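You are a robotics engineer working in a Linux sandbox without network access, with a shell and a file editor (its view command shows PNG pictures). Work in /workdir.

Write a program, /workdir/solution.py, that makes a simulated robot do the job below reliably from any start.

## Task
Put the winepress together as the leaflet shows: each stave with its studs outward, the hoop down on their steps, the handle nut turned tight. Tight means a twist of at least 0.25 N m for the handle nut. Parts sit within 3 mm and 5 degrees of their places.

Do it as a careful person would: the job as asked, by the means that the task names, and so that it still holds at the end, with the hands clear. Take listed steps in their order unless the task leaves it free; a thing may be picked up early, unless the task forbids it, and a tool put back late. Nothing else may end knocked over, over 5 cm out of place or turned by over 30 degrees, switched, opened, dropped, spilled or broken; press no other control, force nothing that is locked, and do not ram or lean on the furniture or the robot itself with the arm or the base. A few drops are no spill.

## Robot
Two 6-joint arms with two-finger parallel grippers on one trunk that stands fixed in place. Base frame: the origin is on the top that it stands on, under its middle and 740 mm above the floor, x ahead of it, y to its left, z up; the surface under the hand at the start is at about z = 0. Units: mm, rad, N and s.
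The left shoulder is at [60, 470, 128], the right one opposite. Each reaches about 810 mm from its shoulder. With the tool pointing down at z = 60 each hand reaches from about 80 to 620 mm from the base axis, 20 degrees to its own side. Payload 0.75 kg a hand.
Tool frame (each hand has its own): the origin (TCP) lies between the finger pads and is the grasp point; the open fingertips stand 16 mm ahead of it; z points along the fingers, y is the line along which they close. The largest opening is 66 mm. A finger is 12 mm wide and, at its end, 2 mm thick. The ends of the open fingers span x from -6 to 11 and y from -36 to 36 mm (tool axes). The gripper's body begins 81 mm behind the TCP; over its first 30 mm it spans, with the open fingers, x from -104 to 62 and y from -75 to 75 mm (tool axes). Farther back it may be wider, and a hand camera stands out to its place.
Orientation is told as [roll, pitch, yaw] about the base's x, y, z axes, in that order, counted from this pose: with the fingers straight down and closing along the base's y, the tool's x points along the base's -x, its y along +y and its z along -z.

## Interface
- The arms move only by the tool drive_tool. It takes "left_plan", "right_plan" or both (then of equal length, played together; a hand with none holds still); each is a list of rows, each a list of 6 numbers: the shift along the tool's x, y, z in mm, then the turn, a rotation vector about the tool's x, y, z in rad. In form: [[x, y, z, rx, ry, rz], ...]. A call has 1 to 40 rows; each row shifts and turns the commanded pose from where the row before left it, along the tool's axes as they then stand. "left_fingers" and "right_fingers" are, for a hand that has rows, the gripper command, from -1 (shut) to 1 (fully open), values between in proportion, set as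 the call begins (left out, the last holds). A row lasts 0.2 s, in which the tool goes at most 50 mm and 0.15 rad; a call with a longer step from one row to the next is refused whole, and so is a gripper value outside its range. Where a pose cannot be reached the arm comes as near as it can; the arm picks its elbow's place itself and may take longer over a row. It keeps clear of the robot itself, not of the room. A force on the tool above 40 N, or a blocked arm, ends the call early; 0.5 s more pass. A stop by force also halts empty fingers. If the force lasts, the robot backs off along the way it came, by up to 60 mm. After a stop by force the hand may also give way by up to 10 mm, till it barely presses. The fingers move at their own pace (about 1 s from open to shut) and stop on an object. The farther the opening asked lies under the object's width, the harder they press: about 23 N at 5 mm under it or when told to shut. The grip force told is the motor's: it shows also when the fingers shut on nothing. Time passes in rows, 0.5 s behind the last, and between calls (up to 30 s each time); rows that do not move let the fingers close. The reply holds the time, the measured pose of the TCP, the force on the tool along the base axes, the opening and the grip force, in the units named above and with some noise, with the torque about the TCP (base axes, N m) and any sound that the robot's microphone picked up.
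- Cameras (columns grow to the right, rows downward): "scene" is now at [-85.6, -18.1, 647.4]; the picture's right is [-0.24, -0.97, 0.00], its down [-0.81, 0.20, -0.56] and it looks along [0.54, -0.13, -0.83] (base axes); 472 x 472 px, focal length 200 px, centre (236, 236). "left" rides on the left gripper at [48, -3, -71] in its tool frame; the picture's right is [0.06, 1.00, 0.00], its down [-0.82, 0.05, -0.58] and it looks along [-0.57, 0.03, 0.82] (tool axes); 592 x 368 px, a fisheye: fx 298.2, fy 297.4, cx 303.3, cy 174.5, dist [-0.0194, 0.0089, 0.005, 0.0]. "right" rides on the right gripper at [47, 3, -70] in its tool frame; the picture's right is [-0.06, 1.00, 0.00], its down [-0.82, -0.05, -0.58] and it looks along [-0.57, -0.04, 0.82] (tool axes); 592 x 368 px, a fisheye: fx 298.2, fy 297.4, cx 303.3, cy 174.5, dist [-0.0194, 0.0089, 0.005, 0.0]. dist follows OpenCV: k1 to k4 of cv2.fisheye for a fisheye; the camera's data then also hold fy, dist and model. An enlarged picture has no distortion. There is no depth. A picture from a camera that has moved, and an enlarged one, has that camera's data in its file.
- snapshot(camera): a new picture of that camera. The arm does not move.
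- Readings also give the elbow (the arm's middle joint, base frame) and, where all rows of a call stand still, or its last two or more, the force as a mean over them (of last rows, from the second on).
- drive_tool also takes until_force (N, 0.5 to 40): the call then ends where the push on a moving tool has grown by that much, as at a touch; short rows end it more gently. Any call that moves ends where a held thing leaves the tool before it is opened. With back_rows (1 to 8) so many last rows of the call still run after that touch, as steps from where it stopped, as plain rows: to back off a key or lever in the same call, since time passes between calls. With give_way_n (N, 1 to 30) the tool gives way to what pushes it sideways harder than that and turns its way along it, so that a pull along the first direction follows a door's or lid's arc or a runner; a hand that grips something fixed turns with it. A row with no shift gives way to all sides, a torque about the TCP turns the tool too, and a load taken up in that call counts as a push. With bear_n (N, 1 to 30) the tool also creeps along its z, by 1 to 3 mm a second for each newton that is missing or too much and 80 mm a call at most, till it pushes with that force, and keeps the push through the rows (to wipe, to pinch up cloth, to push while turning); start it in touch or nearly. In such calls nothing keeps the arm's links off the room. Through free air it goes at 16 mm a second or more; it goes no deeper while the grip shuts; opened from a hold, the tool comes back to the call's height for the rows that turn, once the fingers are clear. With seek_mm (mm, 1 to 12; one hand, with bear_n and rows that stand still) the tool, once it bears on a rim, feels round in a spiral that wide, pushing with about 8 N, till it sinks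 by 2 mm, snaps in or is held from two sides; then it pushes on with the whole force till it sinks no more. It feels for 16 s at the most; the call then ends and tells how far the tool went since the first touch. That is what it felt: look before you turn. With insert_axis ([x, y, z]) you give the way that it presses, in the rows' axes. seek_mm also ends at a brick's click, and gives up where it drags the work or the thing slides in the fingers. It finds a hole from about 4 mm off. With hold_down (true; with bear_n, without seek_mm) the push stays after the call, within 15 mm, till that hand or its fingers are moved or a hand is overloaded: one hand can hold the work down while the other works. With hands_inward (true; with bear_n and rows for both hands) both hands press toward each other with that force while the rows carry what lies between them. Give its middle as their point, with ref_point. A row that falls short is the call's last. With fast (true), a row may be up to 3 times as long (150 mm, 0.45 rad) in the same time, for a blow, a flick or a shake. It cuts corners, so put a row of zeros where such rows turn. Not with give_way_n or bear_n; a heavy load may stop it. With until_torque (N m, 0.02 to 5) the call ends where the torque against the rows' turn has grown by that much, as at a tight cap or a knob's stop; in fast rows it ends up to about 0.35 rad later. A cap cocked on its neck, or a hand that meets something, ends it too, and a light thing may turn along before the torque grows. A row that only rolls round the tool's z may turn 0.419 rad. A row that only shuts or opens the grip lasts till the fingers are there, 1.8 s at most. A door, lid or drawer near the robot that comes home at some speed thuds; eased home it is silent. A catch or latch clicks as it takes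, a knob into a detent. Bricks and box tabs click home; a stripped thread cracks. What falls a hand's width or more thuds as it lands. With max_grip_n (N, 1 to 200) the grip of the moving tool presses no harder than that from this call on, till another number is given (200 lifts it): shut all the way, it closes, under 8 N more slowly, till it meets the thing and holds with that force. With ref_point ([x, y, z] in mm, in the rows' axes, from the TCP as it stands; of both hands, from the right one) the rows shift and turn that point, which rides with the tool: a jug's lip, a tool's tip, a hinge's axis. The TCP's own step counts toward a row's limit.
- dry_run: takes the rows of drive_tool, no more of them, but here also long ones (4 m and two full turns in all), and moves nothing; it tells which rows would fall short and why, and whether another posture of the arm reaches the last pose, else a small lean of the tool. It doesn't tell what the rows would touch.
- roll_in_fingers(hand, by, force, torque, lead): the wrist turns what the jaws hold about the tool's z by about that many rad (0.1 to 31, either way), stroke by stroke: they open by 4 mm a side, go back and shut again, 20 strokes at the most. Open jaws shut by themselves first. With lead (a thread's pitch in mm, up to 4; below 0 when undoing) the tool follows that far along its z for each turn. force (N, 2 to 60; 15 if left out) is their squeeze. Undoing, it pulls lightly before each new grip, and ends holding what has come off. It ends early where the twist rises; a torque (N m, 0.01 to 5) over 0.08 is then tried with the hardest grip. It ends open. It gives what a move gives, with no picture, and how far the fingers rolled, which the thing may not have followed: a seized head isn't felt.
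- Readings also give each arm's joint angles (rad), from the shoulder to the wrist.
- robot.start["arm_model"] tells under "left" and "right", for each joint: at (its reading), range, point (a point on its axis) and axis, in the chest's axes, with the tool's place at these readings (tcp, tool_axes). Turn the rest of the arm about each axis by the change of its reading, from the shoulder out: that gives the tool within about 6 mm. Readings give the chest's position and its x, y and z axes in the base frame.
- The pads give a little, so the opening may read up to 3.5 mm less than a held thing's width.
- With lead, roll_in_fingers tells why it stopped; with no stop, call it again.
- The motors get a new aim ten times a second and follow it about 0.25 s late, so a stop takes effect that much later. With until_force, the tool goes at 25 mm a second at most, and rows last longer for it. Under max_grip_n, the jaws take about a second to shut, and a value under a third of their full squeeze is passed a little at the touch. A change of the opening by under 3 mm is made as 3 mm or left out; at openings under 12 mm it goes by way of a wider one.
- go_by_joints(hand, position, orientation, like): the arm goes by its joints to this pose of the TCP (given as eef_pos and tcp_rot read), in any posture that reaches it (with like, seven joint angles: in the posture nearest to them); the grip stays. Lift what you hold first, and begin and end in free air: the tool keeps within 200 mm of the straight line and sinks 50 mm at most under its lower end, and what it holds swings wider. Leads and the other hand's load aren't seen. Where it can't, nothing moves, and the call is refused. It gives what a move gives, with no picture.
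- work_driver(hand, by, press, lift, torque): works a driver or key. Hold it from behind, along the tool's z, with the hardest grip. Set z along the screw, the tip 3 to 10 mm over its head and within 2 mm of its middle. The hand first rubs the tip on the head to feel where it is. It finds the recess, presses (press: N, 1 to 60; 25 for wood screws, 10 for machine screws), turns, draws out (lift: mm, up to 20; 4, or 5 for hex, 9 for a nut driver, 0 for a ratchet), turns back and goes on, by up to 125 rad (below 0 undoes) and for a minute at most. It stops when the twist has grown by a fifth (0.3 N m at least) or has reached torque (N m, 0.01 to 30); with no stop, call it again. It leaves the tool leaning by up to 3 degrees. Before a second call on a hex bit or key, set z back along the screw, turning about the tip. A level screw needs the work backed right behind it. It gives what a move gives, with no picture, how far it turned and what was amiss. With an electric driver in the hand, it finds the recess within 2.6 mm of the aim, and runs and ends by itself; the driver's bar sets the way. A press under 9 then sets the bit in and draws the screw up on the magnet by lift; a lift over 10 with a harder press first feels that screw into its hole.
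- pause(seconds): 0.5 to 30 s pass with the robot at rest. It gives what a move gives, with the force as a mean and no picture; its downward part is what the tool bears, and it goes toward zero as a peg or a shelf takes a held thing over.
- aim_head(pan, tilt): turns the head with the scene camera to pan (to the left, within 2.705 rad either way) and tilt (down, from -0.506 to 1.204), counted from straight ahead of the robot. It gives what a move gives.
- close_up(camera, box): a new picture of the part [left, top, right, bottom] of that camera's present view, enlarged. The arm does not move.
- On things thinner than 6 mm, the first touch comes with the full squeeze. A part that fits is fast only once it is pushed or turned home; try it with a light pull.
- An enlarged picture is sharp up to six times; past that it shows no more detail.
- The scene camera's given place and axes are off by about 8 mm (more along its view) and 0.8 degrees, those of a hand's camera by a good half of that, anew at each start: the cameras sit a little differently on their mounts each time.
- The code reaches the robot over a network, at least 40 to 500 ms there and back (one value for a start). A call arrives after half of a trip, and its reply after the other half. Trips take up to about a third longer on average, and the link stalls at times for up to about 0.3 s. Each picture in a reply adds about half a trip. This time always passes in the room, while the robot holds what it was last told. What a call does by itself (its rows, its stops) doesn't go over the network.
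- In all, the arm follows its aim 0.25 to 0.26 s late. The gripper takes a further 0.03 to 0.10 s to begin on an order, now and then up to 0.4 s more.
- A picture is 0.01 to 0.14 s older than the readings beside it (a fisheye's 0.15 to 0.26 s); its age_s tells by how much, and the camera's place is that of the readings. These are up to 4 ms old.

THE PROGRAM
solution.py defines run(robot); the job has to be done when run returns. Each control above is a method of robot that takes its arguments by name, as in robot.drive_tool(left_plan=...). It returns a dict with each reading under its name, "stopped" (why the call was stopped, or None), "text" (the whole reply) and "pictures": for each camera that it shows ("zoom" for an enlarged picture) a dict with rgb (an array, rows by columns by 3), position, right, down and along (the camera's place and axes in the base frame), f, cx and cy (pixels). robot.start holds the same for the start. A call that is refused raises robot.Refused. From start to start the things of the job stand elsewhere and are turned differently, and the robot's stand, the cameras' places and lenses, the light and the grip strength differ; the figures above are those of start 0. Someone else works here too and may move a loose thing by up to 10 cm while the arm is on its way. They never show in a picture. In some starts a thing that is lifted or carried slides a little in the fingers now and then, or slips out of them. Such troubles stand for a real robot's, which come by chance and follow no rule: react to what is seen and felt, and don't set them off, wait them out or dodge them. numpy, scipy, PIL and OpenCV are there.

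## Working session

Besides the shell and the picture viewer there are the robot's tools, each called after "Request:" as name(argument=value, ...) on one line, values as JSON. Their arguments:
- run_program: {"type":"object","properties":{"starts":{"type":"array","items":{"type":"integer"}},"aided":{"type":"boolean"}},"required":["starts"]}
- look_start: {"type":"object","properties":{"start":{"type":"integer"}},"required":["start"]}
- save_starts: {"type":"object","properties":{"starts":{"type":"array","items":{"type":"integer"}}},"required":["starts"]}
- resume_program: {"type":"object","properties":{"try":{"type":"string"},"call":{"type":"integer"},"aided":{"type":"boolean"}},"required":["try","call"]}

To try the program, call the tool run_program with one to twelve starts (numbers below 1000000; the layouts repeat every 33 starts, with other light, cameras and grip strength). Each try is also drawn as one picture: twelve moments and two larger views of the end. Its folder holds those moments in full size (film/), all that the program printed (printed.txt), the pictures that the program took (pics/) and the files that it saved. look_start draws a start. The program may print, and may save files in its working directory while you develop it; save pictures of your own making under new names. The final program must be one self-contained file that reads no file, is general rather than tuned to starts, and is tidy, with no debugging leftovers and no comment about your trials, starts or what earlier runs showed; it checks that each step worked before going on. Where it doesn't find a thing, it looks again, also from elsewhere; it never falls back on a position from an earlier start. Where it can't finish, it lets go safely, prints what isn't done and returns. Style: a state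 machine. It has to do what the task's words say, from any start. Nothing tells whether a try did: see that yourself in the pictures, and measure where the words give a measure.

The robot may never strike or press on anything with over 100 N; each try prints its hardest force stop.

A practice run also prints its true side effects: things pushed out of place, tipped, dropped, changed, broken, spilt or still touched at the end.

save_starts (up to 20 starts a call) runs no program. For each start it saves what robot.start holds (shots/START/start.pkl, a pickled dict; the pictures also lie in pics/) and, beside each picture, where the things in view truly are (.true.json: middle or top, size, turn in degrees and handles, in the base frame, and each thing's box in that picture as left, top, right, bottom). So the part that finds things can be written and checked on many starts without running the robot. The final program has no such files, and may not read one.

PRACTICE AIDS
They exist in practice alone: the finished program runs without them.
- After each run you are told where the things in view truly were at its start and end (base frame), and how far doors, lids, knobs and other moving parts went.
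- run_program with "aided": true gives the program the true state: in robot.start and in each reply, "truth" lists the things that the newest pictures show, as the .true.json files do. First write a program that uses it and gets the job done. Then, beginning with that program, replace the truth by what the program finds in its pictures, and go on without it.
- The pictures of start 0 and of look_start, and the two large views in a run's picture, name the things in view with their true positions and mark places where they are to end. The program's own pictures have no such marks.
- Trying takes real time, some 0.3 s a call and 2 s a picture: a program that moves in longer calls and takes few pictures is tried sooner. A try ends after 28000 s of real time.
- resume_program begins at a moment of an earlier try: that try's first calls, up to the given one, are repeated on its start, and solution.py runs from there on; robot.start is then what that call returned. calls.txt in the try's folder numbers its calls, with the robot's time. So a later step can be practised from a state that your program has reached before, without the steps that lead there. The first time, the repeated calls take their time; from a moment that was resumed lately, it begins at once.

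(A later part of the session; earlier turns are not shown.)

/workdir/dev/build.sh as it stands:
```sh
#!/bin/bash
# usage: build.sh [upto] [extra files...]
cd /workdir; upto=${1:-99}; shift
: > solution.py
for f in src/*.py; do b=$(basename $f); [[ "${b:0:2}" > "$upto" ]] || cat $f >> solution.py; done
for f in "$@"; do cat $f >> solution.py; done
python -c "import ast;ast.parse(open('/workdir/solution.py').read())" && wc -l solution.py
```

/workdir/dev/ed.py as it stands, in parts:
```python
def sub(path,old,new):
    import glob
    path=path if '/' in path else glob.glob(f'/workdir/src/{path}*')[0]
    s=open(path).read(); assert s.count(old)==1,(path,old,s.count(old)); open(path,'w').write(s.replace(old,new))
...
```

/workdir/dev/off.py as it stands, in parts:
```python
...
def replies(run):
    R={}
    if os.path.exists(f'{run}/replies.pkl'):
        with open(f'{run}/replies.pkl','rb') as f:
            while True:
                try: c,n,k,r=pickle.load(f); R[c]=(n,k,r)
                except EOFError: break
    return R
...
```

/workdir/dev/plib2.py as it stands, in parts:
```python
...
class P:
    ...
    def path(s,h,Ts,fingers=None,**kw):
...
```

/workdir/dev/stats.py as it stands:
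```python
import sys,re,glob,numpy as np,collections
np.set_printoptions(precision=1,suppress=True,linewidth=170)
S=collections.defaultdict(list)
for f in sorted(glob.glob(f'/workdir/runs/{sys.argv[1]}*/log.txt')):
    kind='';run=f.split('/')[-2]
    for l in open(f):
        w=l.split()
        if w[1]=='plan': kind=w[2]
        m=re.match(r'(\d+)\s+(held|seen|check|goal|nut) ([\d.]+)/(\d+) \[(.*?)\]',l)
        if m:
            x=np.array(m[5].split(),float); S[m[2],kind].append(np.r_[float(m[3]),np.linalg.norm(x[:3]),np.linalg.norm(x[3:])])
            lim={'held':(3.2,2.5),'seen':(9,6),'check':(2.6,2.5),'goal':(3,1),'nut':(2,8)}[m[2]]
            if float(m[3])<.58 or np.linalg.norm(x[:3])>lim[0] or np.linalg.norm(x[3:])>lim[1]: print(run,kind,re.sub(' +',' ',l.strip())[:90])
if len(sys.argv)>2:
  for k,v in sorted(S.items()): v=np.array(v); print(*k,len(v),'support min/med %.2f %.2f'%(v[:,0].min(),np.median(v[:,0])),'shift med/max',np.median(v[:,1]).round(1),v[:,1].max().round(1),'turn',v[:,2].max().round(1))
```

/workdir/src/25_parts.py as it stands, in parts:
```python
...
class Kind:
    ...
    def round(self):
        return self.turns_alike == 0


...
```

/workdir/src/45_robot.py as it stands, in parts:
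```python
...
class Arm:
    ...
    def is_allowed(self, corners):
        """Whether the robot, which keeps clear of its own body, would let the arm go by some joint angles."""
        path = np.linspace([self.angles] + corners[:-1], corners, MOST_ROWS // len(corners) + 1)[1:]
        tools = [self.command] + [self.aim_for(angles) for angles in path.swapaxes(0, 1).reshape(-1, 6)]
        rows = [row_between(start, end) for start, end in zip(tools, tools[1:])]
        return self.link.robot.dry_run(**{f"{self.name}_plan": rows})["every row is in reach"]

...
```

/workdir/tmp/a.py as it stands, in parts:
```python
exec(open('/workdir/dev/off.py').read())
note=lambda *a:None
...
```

```bash
cd /workdir; cat dev/mock.py dev/t_plan.py; cat dev/lg.sh dev/res.sh dev/off.py; nproc; free -g | head -2; df -h /workdir | tail -1
```

```text
import sys,time; sys.path.insert(0,'/workdir/dev')
from core import *
globals().update(load(os.environ.get('UPTO','99')))
np.set_printoptions(precision=2,suppress=True,linewidth=170)
def truths(s):
    out=[]
    for f in glob.glob(f'/workdir/shots/{s}/**/*.true.json',recursive=True):
        d=json.load(open(f)); d=d if isinstance(d,list) else d.get('things',d)
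        for t in d:
            if not any(t['name']==u['name'] and t['centre']==u['centre'] for u in out): out.append(t)
    return out
def mock_room(s):
    st=pickle.load(open(f'/workdir/shots/{s}/start.pkl','rb'))
    class R: start=st
    room=Room(R); T=truths(s)
    t=[t for t in T if t['name']=='press pan'][0]; a=np.radians(t['yaw']-90)
    room.pan=Thing(PAN.shape,standing(np.r_[t['centre'][:2],0]-8.6*heading(a),a),PAN)
    room.furniture=[Thing(LEAFLET.shape,standing([max(520,room.pan.pose[0,3]+150),room.pan.pose[1,3],0]),LEAFLET)]
    S=[t for t in T if t['name']=='stave']
    for t in S: room.loose.append(Thing(STAVE.shape,standing(np.r_[t['centre'][:2],6],np.radians(t['yaw']-90)),STAVE))
    if len(S)==10: room.furniture.append(Thing(RACK.shape,standing(np.mean([t['centre'] for t in S],0)*[1,1,0],np.radians(S[0]['yaw']-90)),RACK))
    for k in STOCK:
        room.loose+=[Thing(k.shape,standing(np.r_[t['centre'][:2],0]),k) for t in T if t['name']==k.name]
    return room
exec(open('/workdir/dev/mock.py').read()); note=lambda *a:None
def lean(h): return round(np.degrees(np.arctan2(-h.pose[0,2],-h.pose[2,2])))
for s in map(int,sys.argv[1:]):
    t0=time.time(); room=mock_room(s); job=Job(room.link.robot); job.room=room; room.racked=[p for p in room.loose if p.kind is STAVE]; out=[]
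    while job.seats[0].kind is not WASHER:
        try: job.choose()
        except Setback as x: out.append('FAIL:'+job.seats.pop(0).kind.name); continue
        e=job.errand; final=e.leave.place is job.target
        out.append(f"{e.arm.name[0].upper() if final else e.arm.name[0]}{lean(e.hold)}:{e.take.cost:.0f}/{e.leave.cost:.0f}"+(f"s{e.leave.slide:.0f}" if e.leave.slide else '')+('' if final else '>'))
        e.part.pose=e.leave.frame; room.racked=[p for p in room.racked if p is not e.part]
        if final: room.loose.remove(e.part); room.fitted.append(e.part); job.seats.pop(0)
    print(s,' '.join(out).replace('> ','>'),round(time.time()-t0),flush=True)
#!/bin/bash
# usage: lg.sh run [regex] [tail]
cd /workdir; grep -E "${2:-.}" runs/$1*/log.txt | grep -vE "^[0-9]+ [A-Z]+ [0-9]+s cpu [0-9.]+ $" | tail -${3:-60} | sed -E 's/ +/ /g' | cut -c1-${4:-170}
#!/bin/bash
# usage: res.sh run call state [extra files]  -> builds a dev program that resumes at that checkpoint
cd /workdir; f=$(ls runs/$1*/ck/$(printf %04d $2)_$3.pkl) || exit 1; echo /workdir/$f > tmp/resume; shift 3; dev/build.sh 99 dev/dbg.py "$@"
import sys,time; sys.path.insert(0,'/workdir/dev')
from core import pic,save,plot
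import glob,os
for _f in sorted(glob.glob('/workdir/src/*.py'))+['/workdir/dev/dbg.py']: exec(compile(open(_f).read(),_f,'exec'))
FITS=[]
def note(tag,fit,d=None,*more):
    if fit is not None: FITS.append(fit)
    print(CALLS[0],tag,'' if fit is None else f'{fit.support:.2f}/{fit.samples}','' if d is None else np.array(d)*([1,1,1,57.3,57.3,57.3] if len(d)==6 else 1),*more)
@lru_cache(3)
def replies(run):
    R={}
    if os.path.exists(f'{run}/replies.pkl'):
        with open(f'{run}/replies.pkl','rb') as f:
            while True:
                try: c,n,k,r=pickle.load(f); R[c]=(n,k,r)
                except EOFError: break
    return R
def picname(run,call):
    C=[c for c,v in replies(run).items() if v[0]=='close_up']; F=sorted(glob.glob(run+'/pics/*zoom.png'),key=lambda f:int(os.path.basename(f).split('_')[0]))
    return F[C.index(call)-len(C)]
class Replay:
    class Refused(Exception): pass
    def __init__(s,run): s.run=run; s.R=replies(run)
    def __getattr__(s,n):
        def g(**k):
            CALLS[0]+=1; m,_,r=s.R[CALLS[0]]; assert m==n,(CALLS[0],m,n)
            if n=='close_up': r['pictures']['zoom']['rgb']=pic(picname(s.run,CALLS[0]))['rgb']
            return r
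        return g
def ck(run,call,state='*'):
    run=glob.glob(f'/workdir/runs/{run}*')[0]; CALLS[0]=call
    return restore(Replay(run),sorted(glob.glob(f'{run}/ck/{call:04d}_{state}.pkl'),key=os.path.getmtime)[-1])
def hand_view(run,call,arm,opening):
    p=pic(picname(glob.glob(f'/workdir/runs/{run}*')[0],call)); tool=arm.chain.forward(arm.chain.solve(camera_pose(p)@inverse(arm.read_mount))+arm.offsets)
    return View(p,tool@arm.mount,arm.camera.table,[Thing(fingers_shape(opening),tool)]),tool
def show(fits,cols=3,scale=.66): save([drawfit(f.sights[0].view,[f],scale) for f in fits],'/workdir/tmp/m.png',cols)
2
               total        used        free      shared  buff/cache   available
Mem:               3           0           3           0           0           3
/dev/vda        252G  3.0G   79G   4% /
```

```bash
cd /workdir; dev/build.sh 99 dev/dbg.py; ls runs | tail -5
```

```text
2399 solution.py
027_start39
027_start40
027_start41
028_start0
029_start0
```

Request:
run_program(starts=[67,68,69])

```text
start 67: the program ran to its end; ended at 283 s after 408 calls; force stops 0; side effects: none; picture: runs/030_start67/film.png
truly, at the start (base frame, mm): press pan middle [354.0, 15.0, 100.0], turned -96.0 degrees; stave middle [429.0, 380.0, 62.0], turned -82.0 degrees; stave middle [436.0, 332.0, 62.0], turned -82.0 degrees; stave middle [443.0, 285.0, 62.0], turned -82.0 degrees; stave middle [449.0, 237.0, 62.0], turned -82.0 degrees; stave middle [456.0, 190.0, 62.0], turned -82.0 degrees; stave middle [379.0, 373.0, 62.0], turned -82.0 degrees; stave middle [386.0, 325.0, 62.0], turned -82.0 degrees; stave middle [393.0, 278.0, 62.0], turned -82.0 degrees; stave middle [400.0, 230.0, 62.0], turned -82.0 degrees; stave middle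 [407.0, 183.0, 62.0], turned -82.0 degrees; hoop middle [426.0, -184.0, 9.0], turned -88.0 degrees; drain disc middle [152.0, -114.0, 11.0], turned 168.0 degrees; pressing plate middle [187.0, -326.0, 15.0], turned -28.0 degrees; spacer block middle [414.0, -364.0, 15.0], turned 13.0 degrees; spacer block middle [523.0, -314.0, 15.0], turned -158.0 degrees
truly, at the end (base frame, mm): press pan middle [354.0, 15.0, 100.0], turned -96.0 degrees; stave middle [429.0, 380.0, 62.0], turned -82.0 degrees; stave middle [436.0, 332.0, 62.0], turned -82.0 degrees; stave middle [443.0, 285.0, 62.0], turned -82.0 degrees; stave middle [449.0, 237.0, 62.0], turned -82.0 degrees; stave middle [456.0, 190.0, 62.0], turned -82.0 degrees; stave middle [379.0, 373.0, 62.0], turned -82.0 degrees; stave middle [386.0, 325.0, 62.0], turned -82.0 degrees; stave middle [393.0, 278.0, 62.0], turned -82.0 degrees; stave middle [400.0, 230.0, 62.0], turned -82.0 degrees; stave middle [407.0, 183.0, 62.0], turned -82.0 degrees; hoop middle [426.0, -184.0, 9.0], turned -88.0 degrees; drain disc middle [152.0, -114.0, 11.0], turned 168.0 degrees; pressing plate middle [187.0, -326.0, 15.0], turned -28.0 degrees; spacer block middle [414.0, -364.0, 15.0], turned 13.0 degrees; spacer block middle [523.0, -314.0, 15.0], turned -158.0 degrees
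choose: no arm can take the drain disc to its place
choose: no arm can take the drain disc to its place
choose: no arm can take the drain disc to its place
choose: no arm can take the drain disc to its place
choose: no arm can take the drain disc to its place
choose: no arm can take the drain disc to its place
choose: no arm can take the drain disc to its place
choose: no arm can take the drain disc to its place
choose: no arm can take the drain disc to its place
choose: no arm can take the drain disc to its place
choose: no arm can take the drain disc to its place
choose: no arm can take the drain disc to its place
choose: no arm can take the drain disc to its place
choose: no arm can take the drain disc to its place
Not done: 1 x drain disc not fitted, 1 x pressing plate not fitted, 2 x spacer block not fitted, 10 x stave not fitted, 1 x hoop not fitted, 1 x thrust washer not fitted, 1 x handle nut not fitted, the handle nut not tight
seats left 17 calls 408

start 68: the program ran to its end; ended at 202 s after 337 calls; force stops 0; side effects: none; picture: runs/030_start68/film.png
truly, at the start (base frame, mm): press pan middle [200.0, -37.0, 100.0], turned -92.0 degrees; stave middle [343.0, 376.0, 62.0], turned -83.0 degrees; stave middle [349.0, 328.0, 62.0], turned -83.0 degrees; stave middle [356.0, 281.0, 62.0], turned -83.0 degrees; stave middle [362.0, 233.0, 62.0], turned -83.0 degrees; stave middle [368.0, 186.0, 62.0], turned -83.0 degrees; stave middle [294.0, 370.0, 62.0], turned -83.0 degrees; stave middle [300.0, 322.0, 62.0], turned -83.0 degrees; stave middle [306.0, 274.0, 62.0], turned -83.0 degrees; stave middle [312.0, 227.0, 62.0], turned -83.0 degrees; stave middle [318.0, 179.0, 62.0], turned -83.0 degrees; hoop middle [411.0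, -299.0, 9.0], turned -93.0 degrees; drain disc middle [240.0, -234.0, 11.0], turned -93.0 degrees; pressing plate middle [241.0, -384.0, 15.0], turned 100.0 degrees; spacer block middle [292.0, -521.0, 15.0], turned 115.0 degrees; spacer block middle [654.0, -268.0, 15.0], turned 89.0 degrees
truly, at the end (base frame, mm): press pan middle [200.0, -37.0, 100.0], turned -92.0 degrees; stave middle [343.0, 376.0, 62.0], turned -83.0 degrees; stave middle [349.0, 328.0, 62.0], turned -83.0 degrees; stave middle [356.0, 281.0, 62.0], turned -83.0 degrees; stave middle [362.0, 233.0, 62.0], turned -83.0 degrees; stave middle [368.0, 186.0, 62.0], turned -83.0 degrees; stave middle [294.0, 370.0, 62.0], turned -83.0 degrees; stave middle [300.0, 322.0, 62.0], turned -83.0 degrees; stave middle [306.0, 274.0, 62.0], turned -83.0 degrees; stave middle [312.0, 227.0, 62.0], turned -83.0 degrees; stave middle [318.0, 179.0, 62.0], turned -83.0 degrees; hoop middle [411.0, -299.0, 9.0], turned -93.0 degrees; drain disc middle [240.0, -234.0, 11.0], turned -93.0 degrees; pressing plate middle [241.0, -384.0, 15.0], turned 100.0 degrees; spacer block middle [292.0, -521.0, 15.0], turned 115.0 degrees; spacer block middle [654.0, -268.0, 15.0], turned 89.0 degrees
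choose: no arm can take the drain disc to its place
choose: no arm can take the drain disc to its place
choose: no arm can take the drain disc to its place
choose: no arm can take the drain disc to its place
choose: no arm can take the drain disc to its place
choose: no arm can take the drain disc to its place
choose: no arm can take the drain disc to its place
choose: no arm can take the drain disc to its place
choose: no arm can take the drain disc to its place
choose: no arm can take the drain disc to its place
choose: no arm can take the drain disc to its place
choose: no arm can take the drain disc to its place
choose: no arm can take the drain disc to its place
choose: no arm can take the drain disc to its place
Not done: 1 x drain disc not fitted, 1 x pressing plate not fitted, 2 x spacer block not fitted, 10 x stave not fitted, 1 x hoop not fitted, 1 x thrust washer not fitted, 1 x handle nut not fitted, the handle nut not tight
seats left 17 calls 337

start 69: the program ran to its end; ended at 333 s after 386 calls; force stops 0; side effects: none; picture: runs/030_start69/film.png
truly, at the start (base frame, mm): press pan middle [289.0, 53.0, 100.0], turned 97.0 degrees; stave middle [374.0, 448.0, 62.0], turned -88.0 degrees; stave middle [376.0, 400.0, 62.0], turned -88.0 degrees; stave middle [378.0, 352.0, 62.0], turned -88.0 degrees; stave middle [380.0, 304.0, 62.0], turned -88.0 degrees; stave middle [382.0, 256.0, 62.0], turned -88.0 degrees; stave middle [324.0, 446.0, 62.0], turned -88.0 degrees; stave middle [326.0, 398.0, 62.0], turned -88.0 degrees; stave middle [328.0, 350.0, 62.0], turned -88.0 degrees; stave middle [330.0, 302.0, 62.0], turned -88.0 degrees; stave middle [332.0, 254.0, 62.0], turned -88.0 degrees; hoop middle [370.0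, -174.0, 9.0], turned -93.0 degrees; drain disc middle [215.0, -145.0, 11.0], turned -85.0 degrees; pressing plate middle [207.0, -330.0, 15.0], turned 151.0 degrees; spacer block middle [549.0, -268.0, 15.0], turned 2.0 degrees; spacer block middle [3.0, -148.0, 15.0], turned -81.0 degrees
truly, at the end (base frame, mm): press pan middle [289.0, 53.0, 100.0], turned 97.0 degrees; stave middle [374.0, 448.0, 62.0], turned -88.0 degrees; stave middle [376.0, 400.0, 62.0], turned -88.0 degrees; stave middle [378.0, 352.0, 62.0], turned -88.0 degrees; stave middle [380.0, 304.0, 62.0], turned -88.0 degrees; stave middle [382.0, 256.0, 62.0], turned -88.0 degrees; stave middle [324.0, 446.0, 62.0], turned -88.0 degrees; stave middle [326.0, 398.0, 62.0], turned -88.0 degrees; stave middle [328.0, 350.0, 62.0], turned -88.0 degrees; stave middle [330.0, 302.0, 62.0], turned -88.0 degrees; stave middle [332.0, 254.0, 62.0], turned -88.0 degrees; hoop middle [370.0, -174.0, 9.0], turned -93.0 degrees; drain disc middle [215.0, -145.0, 11.0], turned -85.0 degrees; pressing plate middle [207.0, -330.0, 15.0], turned 151.0 degrees; spacer block middle [549.0, -268.0, 15.0], turned 2.0 degrees; spacer block middle [3.0, -148.0, 15.0], turned -81.0 degrees
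choose: no arm can take the drain disc to its place
choose: no arm can take the drain disc to its place
choose: no arm can take the drain disc to its place
choose: no arm can take the drain disc to its place
choose: no arm can take the drain disc to its place
choose: no arm can take the drain disc to its place
choose: no arm can take the drain disc to its place
choose: no arm can take the drain disc to its place
choose: no arm can take the drain disc to its place
choose: no arm can take the drain disc to its place
choose: no arm can take the drain disc to its place
choose: no arm can take the drain disc to its place
choose: no arm can take the drain disc to its place
choose: no arm can take the drain disc to its place
Not done: 1 x drain disc not fitted, 1 x pressing plate not fitted, 2 x spacer block not fitted, 10 x stave not fitted, 1 x hoop not fitted, 1 x thrust washer not fitted, 1 x handle nut not fitted, the handle nut not tight
seats left 17 calls 386
```

```bash
cd /workdir; dev/lg.sh 030_start67 . 400 | head -45; python - <<'E'
import sys; sys.path.insert(0,'dev')
exec(open('dev/off.py').read())
R=replies('runs/030_start67')
for c,(n,k,r) in R.items():
    if n=='dry_run': print(c,{a:(b if a!='pictures' else '') for a,b in r.items()}); print(np.array(list(k.values())[0]).round(2)); break
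E
```

```text
14 facing [64.7 49.4]
14 rack 0.72/1730 [409. 290.9 0.6] 0.6465412617993881
16 find 0.85/275 [ 423.8 -174.4 -0. ] hoop 0.71
17 find 0.93/185 [ 185.7 -319.4 -0. ] pressing plate 0.84
18 find 0.84/176 [ 148.7 -107.5 -0. ] drain disc 0.74
19 find 0.93/174 [ 522. -303.3 -0. ] spacer block 0.87
20 find 0.92/174 [ 413.2 -353.9 -0. ] spacer block 0.86
21 find 0.90/106 [148.2 135.4 -0. ] thrust washer 0.84
22 find 0.90/123 [ 54.7 125.9 -0. ] handle nut 0.76
28 mount 0.96/164 [-3.3 -1.5 -0.6 -0. -0.4 0.2]
31 pan 0.86/555 [20. -6.9 -0.2 1.8 -3.8 1.9]
34 pan 0.78/618 [-5.3 -1.7 0.9 -2.1 1.1 -1.5]
37 pan 0.90/629 [-0.1 0.6 -0.8 0. -0.1 0. ]
40 pan 0.79/612 [-0.7 0.5 -0.2 0. -0.1 -0.1]
43 pan 0.76/583 [-0.1 0.4 -0.4 -0. 0.1 -0.2]
50 mount 0.97/164 [-3.2 2.4 0.6 -0. -0.1 -0.3]
53 pan 0.89/583 [-0.7 17.3 7.2 2.8 0.4 1.3]
56 pan 0.76/636 [-2.7 3. 1.9 0.1 -0.1 0.1]
59 pan 0.78/625 [-1.8 -0.7 -1.3 0.2 0.1 -0.1]
62 pan 0.90/628 [ 0.5 -0.6 -0.3 -0.1 -0.1 -0.2]
65 pan 0.75/634 [0.1 0.1 0. 0.5 0. 0. ]
71 facing [62.5 47.3]
71 rack 0.71/1783 [413.6 276.8 0.4] 0.625439339589989
80 find 0.82/277 [ 420.5 -188.8 0. ] hoop 0.73
81 find 0.93/174 [ 516.6 -319.5 -0. ] spacer block 0.87
82 find 0.93/174 [ 406.8 -368.2 -0. ] spacer block 0.86
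83 find 0.91/105 [150.1 125.5 -0. ] thrust washer 0.85
96 CHOOSE 108s cpu 5.7 SETBACK
99 facing [63.6 48.9]
99 rack 0.72/1782 [413.6 276.8 0.4] 0.636250432909483
120 CHOOSE 108s cpu 5.7 SETBACK
123 facing [63.6 49. ]
123 rack 0.72/1782 [413.6 276.8 0.4] 0.6355175833628446
144 CHOOSE 108s cpu 5.6 SETBACK
147 facing [63.6 48.8]
147 rack 0.72/1782 [413.6 276.8 0.4] 0.6360105741227431
168 CHOOSE 108s cpu 5.6 SETBACK
171 facing [63.5 48.7]
171 rack 0.72/1782 [413.6 276.8 0.4] 0.6354068977325927
192 CHOOSE 108s cpu 5.7 SETBACK
195 facing [63.6 48.7]
195 rack 0.72/1782 [413.6 276.8 0.4] 0.6355613169773315
216 CHOOSE 108s cpu 5.8 SETBACK
219 facing [63.5 48.7]
219 rack 0.72/1782 [413.6 276.8 0.4] 0.6348992317331127
84 {'stopped': None, 'text': 'every row is in reach', 'every row is in reach': '', 'pictures': ''}
[[-23.8 -37.    5.3   0.   -0.    0.2]
 [-26.8 -39.7   7.6   0.   -0.    0.2]
 [-28.2 -41.4  10.7   0.   -0.    0.2]
 [-29.5 -42.9  13.8   0.   -0.    0.2]
 [-30.9 -44.2  16.9   0.   -0.    0.2]
 [-32.1 -45.5  20.1   0.1  -0.    0.2]
 [-33.3 -46.6  23.2   0.1  -0.    0.2]
 [-34.4 -47.8  26.2   0.1  -0.1   0.2]
 [-35.3 -48.8  29.    0.1  -0.1   0.2]
 [-36.1 -49.9  31.5   0.1  -0.1   0.2]
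 [ -2.4   2.6  14.8   0.   -0.    0. ]
 [ -1.9   2.5  14.9   0.   -0.    0. ]
 [ -1.5   2.4  15.1   0.   -0.    0. ]
 [ -1.    2.2  15.2   0.   -0.    0. ]
 [ -0.6   2.   15.3   0.   -0.    0. ]
 [ -0.1   1.9  15.4   0.   -0.    0. ]
 [  0.4   1.7  15.4   0.   -0.    0. ]
 [  0.8   1.5  15.5   0.   -0.    0. ]
 [  1.3   1.3  15.5   0.   -0.    0. ]
 [  1.8   1.1  15.6   0.   -0.    0. ]
 [ -0.3  -0.2   4.4   0.   -0.    0. ]
 [ -0.3  -0.2   4.4   0.   -0.    0. ]
 [ -0.3  -0.3   4.4   0.   -0.    0. ]
 [ -0.2  -0.3   4.4   0.   -0.    0. ]
 [ -0.2  -0.3   4.4   0.   -0.    0. ]
 [ -0.2  -0.3   4.4   0.   -0.    0. ]
 [ -0.1  -0.3   4.5   0.   -0.    0. ]
 [ -0.1  -0.4   4.5   0.   -0.    0. ]
 [ -0.1  -0.4   4.5   0.   -0.    0. ]
 [ -0.   -0.4   4.5   0.   -0.    0. ]
 [ -2.    0.6  -3.1  -0.   -0.   -0. ]
 [ -2.    0.6  -3.2  -0.   -0.   -0. ]
 [ -2.    0.6  -3.2  -0.    0.   -0. ]
 [ -1.9   0.5  -3.2  -0.    0.   -0. ]
 [ -1.9   0.5  -3.2  -0.    0.   -0. ]
 [ -1.9   0.5  -3.3  -0.    0.   -0. ]
 [ -1.9   0.5  -3.3  -0.    0.   -0. ]
 [ -1.8   0.5  -3.3  -0.    0.   -0. ]
 [ -1.8   0.5  -3.3  -0.    0.   -0. ]
 [ -1.8   0.5  -3.3  -0.    0.   -0. ]]
```

```bash
cd /workdir; cat dev/ed.py; python - <<'E'
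import sys; sys.path.insert(0,'dev')
from ed import *
sub('45','''return self.link.robot.dry_run(**{f"{self.name}_plan": rows})["every row is in reach"]''','''return "every row is in reach" in self.link.robot.dry_run(**{f"{self.name}_plan": rows})["text"]''')
E
dev/build.sh 99 dev/dbg.py; python - <<'E'
import sys; sys.path.insert(0,'/workdir/dev')
exec(open('/workdir/dev/off.py').read())
for s in (67,68,69):
    R=replies(f'/workdir/runs/030_start{s}')
    print(s,Counter(r['text'][:150] for c,(n,k,r) in R.items() if n=='dry_run').most_common(4))
E
dev/lg.sh 030_start68 "find|rack|mount" 400 | head -18;  dev/lg.sh 030_start69 "find|rack|mount" 400 | head -18
```

```text
def sub(path,old,new):
    import glob
    path=path if '/' in path else glob.glob(f'/workdir/src/{path}*')[0]
    s=open(path).read(); assert s.count(old)==1,(path,old,s.count(old)); open(path,'w').write(s.replace(old,new))
def between(path,start,end,new):
    import glob
    path=path if '/' in path else glob.glob(f'/workdir/src/{path}*')[0]
    s=open(path).read(); i=s.index(start); j=s.index(end,i+1) if end else len(s); open(path,'w').write(s[:i]+new+s[j:])
2399 solution.py
67 [('every row is in reach', 182)]
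68 [('every row is in reach', 112)]
69 [('every row is in reach', 154)]
14 rack 0.71/1738 [335.7 274.3 0.5] 0.6671010562647701
16 find 0.80/276 [ 409.9 -303.5 0. ] hoop 0.57
17 find 0.91/187 [ 238.4 -386. -0. ] pressing plate 0.79
18 find 0.86/182 [ 239. -236.3 -0. ] drain disc 0.74
19 find 0.90/175 [ 653.9 -275.8 -0. ] spacer block 0.79
20 find 0.92/175 [ 287.6 -523.9 -0. ] spacer block 0.84
21 find 0.90/105 [444.5 143. -0. ] thrust washer 0.82
22 find 0.92/119 [204.3 219.1 -0. ] handle nut 0.84
28 mount 0.97/151 [-6.8 0.2 2.8 0.2 -0.3 -0.3]
50 mount 0.97/146 [-1.2 -1.6 -0.7 0.1 -0.1 -0.1]
72 rack 0.70/1788 [324.4 276.6 0.5] 0.6604430187793134
81 find 0.87/105 [434.8 146.9 -0. ] thrust washer 0.79
82 find 0.95/119 [193.7 219.8 -0. ] handle nut 0.87
93 rack 0.71/1788 [324.5 276.7 0.4] 0.6678968842013429
112 rack 0.71/1788 [324.5 276.7 0.4] 0.6685388943163323
131 rack 0.71/1788 [324.5 276.7 0.4] 0.6701278788197639
150 rack 0.71/1788 [324.5 276.7 0.4] 0.6668628465344691
169 rack 0.71/1788 [324.5 276.7 0.4] 0.6709173771273325
14 rack 0.71/1722 [349.1 359.9 1.7] 0.6440545432719804
16 find 0.87/277 [ 359.8 -165.2 0. ] hoop 0.63
17 find 0.93/185 [ 194.1 -318.2 -0. ] pressing plate 0.83
18 find 0.88/178 [ 204.2 -133.6 -0. ] drain disc 0.77
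19 find 0.85/169 [ -7.9 -133.3 -0. ] spacer block 0.77
20 find 0.93/173 [ 537.4 -261.2 -0. ] spacer block 0.87
21 find 0.28/101 [ 633.3 -367.7 0. ] thrust washer 0.19
22 find 0.34/102 [ 586.4 -440.7 -0. ] thrust washer 0.27
23 find 0.90/94 [116.8 343.8 -0. ] thrust washer 0.81
24 find 0.93/124 [90.5 27.3 -0. ] handle nut 0.79
30 mount 0.96/161 [-1.1 -0.9 -4.1 -0.1 0. -0. ]
53 mount 0.96/151 [ 0.6 -0.2 -1.8 0.1 -0.2 -0. ]
74 rack 0.74/1807 [355.3 349.4 0.6] 0.645192997161825
83 find 0.83/275 [ 369.4 -176.4 0. ] hoop 0.64
84 find 0.93/185 [ 204.6 -330.7 -0. ] pressing plate 0.83
85 find 0.88/178 [ 213.4 -145.8 -0. ] drain disc 0.76
86 find 0.85/169 [ 1.1 -146.9 -0. ] spacer block 0.79
87 find 0.92/173 [ 548. -271.3 -0. ] spacer block 0.86
```

Request:
run_program(starts=[67,68,69])

```text
start 67: the program ran to its end; ended at 1573 s after 849 calls; force stops 1, the hardest at 40 N; side effects: none; picture: runs/031_start67/film.png
truly, at the start (base frame, mm): press pan middle [354.0, 15.0, 100.0], turned -96.0 degrees; stave middle [429.0, 380.0, 62.0], turned -82.0 degrees; stave middle [436.0, 332.0, 62.0], turned -82.0 degrees; stave middle [443.0, 285.0, 62.0], turned -82.0 degrees; stave middle [449.0, 237.0, 62.0], turned -82.0 degrees; stave middle [456.0, 190.0, 62.0], turned -82.0 degrees; stave middle [379.0, 373.0, 62.0], turned -82.0 degrees; stave middle [386.0, 325.0, 62.0], turned -82.0 degrees; stave middle [393.0, 278.0, 62.0], turned -82.0 degrees; stave middle [400.0, 230.0, 62.0], turned -82.0 degrees; stave middle [407.0, 183.0, 62.0], turned -82.0 degrees; hoop middle [426.0, -184.0, 9.0], turned -88.0 degrees; drain disc middle [152.0, -114.0, 11.0], turned 168.0 degrees; pressing plate middle [187.0, -326.0, 15.0], turned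 -28.0 degrees; spacer block middle [414.0, -364.0, 15.0], turned 13.0 degrees; spacer block middle [523.0, -314.0, 15.0], turned -158.0 degrees
truly, at the end (base frame, mm): press pan middle [354.0, 15.0, 100.0], turned -96.0 degrees; stave middle [419.0, -11.0, 118.0], turned 66.0 degrees; stave middle [393.0, -40.0, 118.0], turned 30.0 degrees; stave middle [355.0, -49.0, 118.0], turned -6.0 degrees; stave middle [319.0, -33.0, 118.0], turned -42.0 degrees; stave middle [300.0, 1.0, 118.0], turned -78.0 degrees; stave middle [422.0, 28.0, 118.0], turned 103.0 degrees; stave middle [403.0, 61.0, 118.0], turned 138.0 degrees; stave middle [367.0, 77.0, 118.0], turned 174.0 degrees; stave middle [329.0, 69.0, 118.0], turned -150.0 degrees; stave middle [303.0, 39.0, 118.0], turned -114.0 degrees; hoop middle [361.0, 13.0, 161.0], turned -141.0 degrees; drain disc middle [362.0, 14.0, 73.0], turned -134.0 degrees; pressing plate middle [361.0, 15.0, 99.0], turned 100.0 degrees; spacer block middle [361.0, 15.0, 159.0], turned 147.0 degrees; spacer block middle [361.0, 15.0, 129.0], turned -52.0 degrees
lower: the spacer block is not to be seen in the hand
turn: the left arm was stopped: stopped in row 7 (left hand): the force on the tool passed its limit at 40 N (the readings are from after the stop); the commanded pose is now the measured one
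Not done: the handle nut not tight
seats left 0 calls 849

start 68: the program ran to its end; ended at 1225 s after 694 calls; force stops 0; side effects: none; picture: runs/031_start68/film.png
truly, at the start (base frame, mm): press pan middle [200.0, -37.0, 100.0], turned -92.0 degrees; stave middle [343.0, 376.0, 62.0], turned -83.0 degrees; stave middle [349.0, 328.0, 62.0], turned -83.0 degrees; stave middle [356.0, 281.0, 62.0], turned -83.0 degrees; stave middle [362.0, 233.0, 62.0], turned -83.0 degrees; stave middle [368.0, 186.0, 62.0], turned -83.0 degrees; stave middle [294.0, 370.0, 62.0], turned -83.0 degrees; stave middle [300.0, 322.0, 62.0], turned -83.0 degrees; stave middle [306.0, 274.0, 62.0], turned -83.0 degrees; stave middle [312.0, 227.0, 62.0], turned -83.0 degrees; stave middle [318.0, 179.0, 62.0], turned -83.0 degrees; hoop middle [411.0, -299.0, 9.0], turned -93.0 degrees; drain disc middle [240.0, -234.0, 11.0], turned -93.0 degrees; pressing plate middle [241.0, -384.0, 15.0], turned 100.0 degrees; spacer block middle [292.0, -521.0, 15.0], turned 115.0 degrees; spacer block middle [654.0, -268.0, 15.0], turned 89.0 degrees
truly, at the end (base frame, mm): press pan middle [200.0, -37.0, 100.0], turned -92.0 degrees; stave middle [266.0, -59.0, 118.0], turned 70.0 degrees; stave middle [242.0, -89.0, 118.0], turned 34.0 degrees; stave middle [205.0, -101.0, 118.0], turned -1.0 degrees; stave middle [168.0, -87.0, 118.0], turned -38.0 degrees; stave middle [147.0, -55.0, 118.0], turned -74.0 degrees; stave middle [267.0, -20.0, 118.0], turned 106.0 degrees; stave middle [245.0, 13.0, 118.0], turned 142.0 degrees; stave middle [209.0, 26.0, 118.0], turned 178.0 degrees; stave middle [171.0, 14.0, 118.0], turned -145.0 degrees; stave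 middle [147.0, -16.0, 118.0], turned -110.0 degrees; hoop middle [206.0, -37.0, 161.0], turned -48.0 degrees; drain disc middle [207.0, -38.0, 73.0], turned -71.0 degrees; pressing plate middle [206.0, -38.0, 99.0], turned 145.0 degrees; spacer block middle [207.0, -38.0, 159.0], turned -163.0 degrees; spacer block middle [207.0, -38.0, 129.0], turned 111.0 degrees
The winepress is together and its nut is tight.
seats left 0 calls 694

start 69: the program ran to its end; ended at 1454 s after 728 calls; force stops 1, the hardest at 40 N; side effects: none; picture: runs/031_start69/film.png
truly, at the start (base frame, mm): press pan middle [289.0, 53.0, 100.0], turned 97.0 degrees; stave middle [374.0, 448.0, 62.0], turned -88.0 degrees; stave middle [376.0, 400.0, 62.0], turned -88.0 degrees; stave middle [378.0, 352.0, 62.0], turned -88.0 degrees; stave middle [380.0, 304.0, 62.0], turned -88.0 degrees; stave middle [382.0, 256.0, 62.0], turned -88.0 degrees; stave middle [324.0, 446.0, 62.0], turned -88.0 degrees; stave middle [326.0, 398.0, 62.0], turned -88.0 degrees; stave middle [328.0, 350.0, 62.0], turned -88.0 degrees; stave middle [330.0, 302.0, 62.0], turned -88.0 degrees; stave middle [332.0, 254.0, 62.0], turned -88.0 degrees; hoop middle [370.0, -174.0, 9.0], turned -93.0 degrees; drain disc middle [215.0, -145.0, 11.0], turned -85.0 degrees; pressing plate middle [207.0, -330.0, 15.0], turned 151.0 degrees; spacer block middle [549.0, -268.0, 15.0], turned 2.0 degrees; spacer block middle [3.0, -148.0, 15.0], turned -81.0 degrees
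truly, at the end (base frame, mm): press pan middle [289.0, 53.0, 100.0], turned 97.0 degrees; stave middle [221.0, 64.0, 118.0], turned -101.0 degrees; stave middle [238.0, 98.0, 118.0], turned -137.0 degrees; stave middle [274.0, 115.0, 118.0], turned -172.0 degrees; stave middle [312.0, 108.0, 118.0], turned 151.0 degrees; stave middle [338.0, 79.0, 118.0], turned 115.0 degrees; stave middle [225.0, 25.0, 118.0], turned -65.0 degrees; stave middle [252.0, -3.0, 118.0], turned -29.0 degrees; stave middle [290.0, -10.0, 118.0], turned 7.0 degrees; stave middle [325.0, 7.0, 118.0], turned 43.0 degrees; stave middle [343.0, 41.0, 118.0], turned 79.0 degrees; hoop middle [281.0, 52.0, 161.0], turned -146.0 degrees; drain disc middle [282.0, 52.0, 73.0], turned -115.0 degrees; pressing plate middle [281.0, 52.0, 99.0], turned -102.0 degrees; spacer block middle [282.0, 53.0, 129.0], turned 98.0 degrees; spacer block middle [282.0, 53.0, 159.0], turned -31.0 degrees
approach: the thrust washer is not where it was
turn: the left arm was stopped: stopped in row 5 (left hand): the force on the tool passed its limit at 40 N (the readings are from after the stop); the commanded pose is now the measured one
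Not done: the handle nut not tight
seats left 0 calls 728
```

```bash
cd /workdir; for s in 67 69; do echo == $s; dev/lg.sh 031_start$s "plan|SETBACK|nut|stroke|twist|pull|nudge|TEXT" 200 150 | grep -vE "plan stave" | tail -62; done
```

```text
== 67
706 twist -0.596 0.06
711 nut 0.77/184 [ 0.1 -0.1 0.9 -0.1 -0.1 -29.3] -0.06880202862078122
716 stroke 0.28 -0.8 -0.03 -0.18 None
722 stroke 0.28 -1.4 -0.67 0.48 None
729 nut 0.81/160 [-0.4 -1. 0.8 0.2 -0. 36.8] -0.6223044199129666
733 TEXT drive_tool stopped in row 16 (left hand): the torque grew by the amount asked; the commanded pose is now the measured one left joints allow a
733 stroke 0.28 -0.9 -0.02 0.03 stopped in row 16 (left hand): the torque grew by the amount asked; the commanded pose is now the measured one
734 twist -0.028 0.04
735 twist -0.057 0.05
736 twist -0.086 0.05
737 twist -0.114 0.1
738 twist -0.152 0.02
739 twist -0.177 0.04
740 twist -0.21 0.08
741 twist -0.234 0.05
742 twist -0.264 0.05
743 twist -0.3 0.03
744 twist -0.328 0.01
745 twist -0.356 0.05
746 twist -0.389 0.11
747 twist -0.416 0.06
748 twist -0.449 0.06
749 twist -0.477 0.02
750 twist -0.508 0.06
751 twist -0.536 0.08
752 twist -0.569 0.08
753 twist -0.601 0.06
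758 nut 0.71/194 [ 0.3 0.1 0.5 -0.1 0.1 68.6] -0.2048884100167755
761 stroke 0.28 -1.0 0.02 -0.1 None
768 stroke 0.28 -1.7 -0.03 0.0 None
774 stroke 0.28 -2.2 -0.54 0.4 None
781 nut 0.71/118 [ 0.7 0.4 1.6 -0.1 0.2 -15.8] -0.539759720253606
786 stroke 0.28 -1.6 -0.03 -0.01 None
792 stroke 0.28 -2.0 -0.17 0.16 None
796 TEXT drive_tool stopped in row 7 (left hand): the force on the tool passed its limit at 40 N (the readings are from after the stop); the commanded
796 TURN 1470s cpu 0.1 SETBACK
807 TEXT drive_tool stopped in row 10 (left hand): the torque grew by the amount asked; the commanded pose is now the measured one left joints allow a
807 stroke 0.28 -2.0 -0.46 0.49 stopped in row 10 (left hand): the torque grew by the amount asked; the commanded pose is now the measured one
808 twist -0.035 0.47
809 twist -0.063 0.52
810 twist -0.091 0.51
811 twist -0.117 0.53
812 twist -0.153 0.57
813 twist -0.178 0.5
814 twist -0.213 0.47
815 twist -0.239 0.49
816 twist -0.269 0.5
817 twist -0.297 0.51
818 twist -0.327 0.5
819 twist -0.363 0.47
820 twist -0.39 0.5
821 twist -0.419 0.53
822 twist -0.45 0.48
823 twist -0.482 0.48
824 twist -0.512 0.5
825 twist -0.538 0.49
826 twist -0.576 0.51
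827 twist -0.604 0.45
832 nut 0.83/203 [ -0.2 0.5 1.7 -0.2 -0. -53.1] -0.1769885578734871
837 nut 0.74/179 [-0.1 0.5 0.2 -0.2 -0. -0.1] 0.07129488272119144
840 stroke 0.28 -0.8 -0.05 -0.0 None
846 stroke 0.28 -1.7 -0.06 0.01 None
== 69
23 find 0.94/124 [90.7 27.2 -0. ] handle nut 0.8
88 find 0.93/124 [98.4 14.5 -0. ] handle nut 0.79
89 plan drain disc left [ 213. -146. -0.] cost 4/9 slide 36 lean 25 
115 plan pressing plate right [ 204. -331. -0.] cost 5/6 slide 4 lean 25 
141 plan spacer block right [ 548. -272. -0.] cost 3/4 slide 0 lean 25 
166 plan spacer block right [ 1. -147. -0.] cost 5/4 slide 0 lean 25 
468 plan hoop right [ 369. -176. 0.] cost 1/6 slide 20 lean 15 
493 plan thrust washer left [123. 331. -0.] cost 2/4 slide 0 lean -25 
497 APPROACH 849s cpu 0.2 SETBACK
509 plan thrust washer left [ 64. 287. -0.] cost 1/3 slide 0 lean -15 
536 plan handle nut left [98. 15. -0.] cost 10/3 slide 0 lean 25 
558 pull [-0.2 -0. 0. 0.5 0.5 -0. ] 0.010790478241119672 [ -8.6 9.9 -11.5]
569 nut 0.86/203 [ 0.2 0.1 -0.2 0. -0. 0.6] 10.174783418610126
572 stroke 0.0 9.6 0.02 -0.01 None
579 stroke 0.0 8.5 -0.05 0.01 None
585 stroke 0.0 8.1 -0.19 0.1 None
591 stroke 0.0 7.2 -0.1 0.14 None
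598 nut 0.89/125 [-0. 0. 2.1 -0. -0.1 58.7] 9.235651768938073
602 stroke 0.0 8.6 0.01 -0.06 None
608 stroke 0.0 8.2 -0.07 -0.0 None
614 stroke 0.0 7.4 -0.03 -0.11 None
618 TEXT drive_tool stopped in row 5 (left hand): the force on the tool passed its limit at 40 N (the readings are from after the stop); the commanded
618 TURN 1123s cpu 0.0 SETBACK
629 nut 0.83/213 [-0.1 0.1 1.9 0. 0. 82.6] 9.282088129564617
633 stroke 0.0 8.1 -0.04 -0.01 None
639 stroke 0.0 7.4 0.03 -0.02 None
645 stroke 0.0 6.9 -0.14 -0.02 None
651 stroke 0.0 6.0 -0.02 -0.2 None
657 nut 0.77/129 [ 0.6 -0. 4.6 0.2 0.2 65.6] 10.603489477923462
661 stroke 0.0 10.0 0.01 -0.02 None
667 stroke 0.0 9.5 -0.07 0.09 None
673 stroke 0.0 8.7 -0.04 0.02 None
679 stroke 0.0 7.9 -0.01 -0.08 None
685 nut 0.78/168 [ 0.3 -0.2 -8.1 -0.1 -0. -40.8] -0.12144932700482158
689 stroke 0.0 -1.0 -0.03 0.04 None
695 stroke 0.0 -1.9 -0.02 -0.01 None
701 stroke 0.0 -2.8 0.04 -0.03 None
707 stroke 0.0 -3.8 -0.02 -0.03 None
714 nut 0.71/149 [ 0.1 0.5 3.6 -0.1 -0. -12.5] -0.15133507948572067
719 stroke 0.0 -1.2 -0.05 0.02 None
725 stroke 0.0 -1.7 -0.12 0.03 None
```

```bash
cd /workdir; python dev/stats.py 031 1 | cut -c1-170 | tail -50
```

```text
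031_start67 drain 95 held 0.73/133 [ 2.4 0.1 5.5 -0.1 -0.5 0. ] [0. 0. 0.] [133]
031_start67 spacer 150 held 0.44/223 [ 5.6 0.6 5.1 -0.9 -3.6 0.1] [ 0.2 -0.7 0.2] [153, 70]
031_start67 spacer 153 held 0.51/153 [ 5.7 0.3 3.4 -0.4 -4.3 0.1] [0. 0. 0.] [153]
031_start67 spacer 157 held 0.87/257 [-0.9 -0.2 8.7 0.3 3.9 -0.1] [ 0.6 -0.5 0.5] [151, 106]
031_start67 stave 297 held 0.88/127 [ 0. -0.1 3.6 0.5 -0.4 -0. ] [0. 0. 0.] [127]
031_start67 stave 305 check 0.90/188 [ 1.8 0.9 1.9 -0.2 0.3 0.1]
031_start67 handle 648 nut 0.83/192 [ 0.3 -0.5 -7. -0.1 0.1 -18. ] 0.14468711709933135
031_start67 handle 676 nut 0.82/130 [ 0.1 0.2 2.7 -0.2 -0. -77.5] -0.27361109632796277
031_start67 handle 711 nut 0.77/184 [ 0.1 -0.1 0.9 -0.1 -0.1 -29.3] -0.06880202862078122
031_start67 handle 729 nut 0.81/160 [-0.4 -1. 0.8 0.2 -0. 36.8] -0.6223044199129666
031_start67 handle 758 nut 0.71/194 [ 0.3 0.1 0.5 -0.1 0.1 68.6] -0.2048884100167755
031_start67 handle 781 nut 0.71/118 [ 0.7 0.4 1.6 -0.1 0.2 -15.8] -0.539759720253606
031_start67 handle 832 nut 0.83/203 [ -0.2 0.5 1.7 -0.2 -0. -53.1] -0.1769885578734871
031_start68 handle 597 nut 0.79/169 [ 1.4 -0.7 -2.2 0. 0.3 0.2] 8.598369710021302
031_start69 thrust 497 seen 0.09/79 [ -1.6 -10.2 0.1 0. -0. 0. ] 0.03
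031_start69 handle 598 nut 0.89/125 [-0. 0. 2.1 -0. -0.1 58.7] 9.235651768938073
031_start69 handle 629 nut 0.83/213 [-0.1 0.1 1.9 0. 0. 82.6] 9.282088129564617
031_start69 handle 657 nut 0.77/129 [ 0.6 -0. 4.6 0.2 0.2 65.6] 10.603489477923462
031_start69 handle 685 nut 0.78/168 [ 0.3 -0.2 -8.1 -0.1 -0. -40.8] -0.12144932700482158
031_start69 handle 714 nut 0.71/149 [ 0.1 0.5 3.6 -0.1 -0. -12.5] -0.15133507948572067
check drain 3 support min/med 0.82 0.82 shift med/max 0.9 1.1 turn 0.1
check handle 3 support min/med 0.80 0.84 shift med/max 0.5 1.3 turn 1.8
check hoop 3 support min/med 0.75 0.75 shift med/max 1.1 1.3 turn 0.5
check pressing 3 support min/med 0.86 0.89 shift med/max 0.4 0.7 turn 0.1
check spacer 6 support min/med 0.72 0.88 shift med/max 0.7 1.3 turn 0.5
check stave 34 support min/med 0.72 0.86 shift med/max 0.6 2.8 turn 0.5
check thrust 3 support min/med 0.75 0.81 shift med/max 0.8 1.0 turn 0.9
goal stave 35 support min/med 0.72 0.87 shift med/max 0.7 1.7 turn 0.2
held drain 6 support min/med 0.73 0.79 shift med/max 0.2 6.0 turn 0.5
held handle 6 support min/med 0.66 0.78 shift med/max 0.5 2.2 turn 2.1
held hoop 6 support min/med 0.63 0.69 shift med/max 0.3 0.9 turn 0.8
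held pressing 6 support min/med 0.78 0.85 shift med/max 0.2 0.6 turn 0.2
held spacer 14 support min/med 0.44 0.88 shift med/max 0.2 8.7 turn 4.3
held stave 73 support min/med 0.76 0.88 shift med/max 0.3 3.6 turn 2.3
held thrust 6 support min/med 0.75 0.90 shift med/max 0.1 0.6 turn 0.2
nut handle 20 support min/med 0.71 0.81 shift med/max 1.6 8.1 turn 82.6
seen drain 3 support min/med 0.72 0.76 shift med/max 1.3 1.7 turn 0.3
seen handle 3 support min/med 0.75 0.87 shift med/max 2.0 2.1 turn 0.4
seen hoop 3 support min/med 0.66 0.72 shift med/max 1.9 2.8 turn 0.2
seen pressing 3 support min/med 0.86 0.88 shift med/max 2.0 2.1 turn 0.4
seen spacer 6 support min/med 0.87 0.91 shift med/max 2.9 5.0 turn 0.4
seen stave 34 support min/med 0.75 0.82 shift med/max 2.3 3.5 turn 0.8
seen thrust 4 support min/med 0.09 0.88 shift med/max 1.7 10.3 turn 0.1
```

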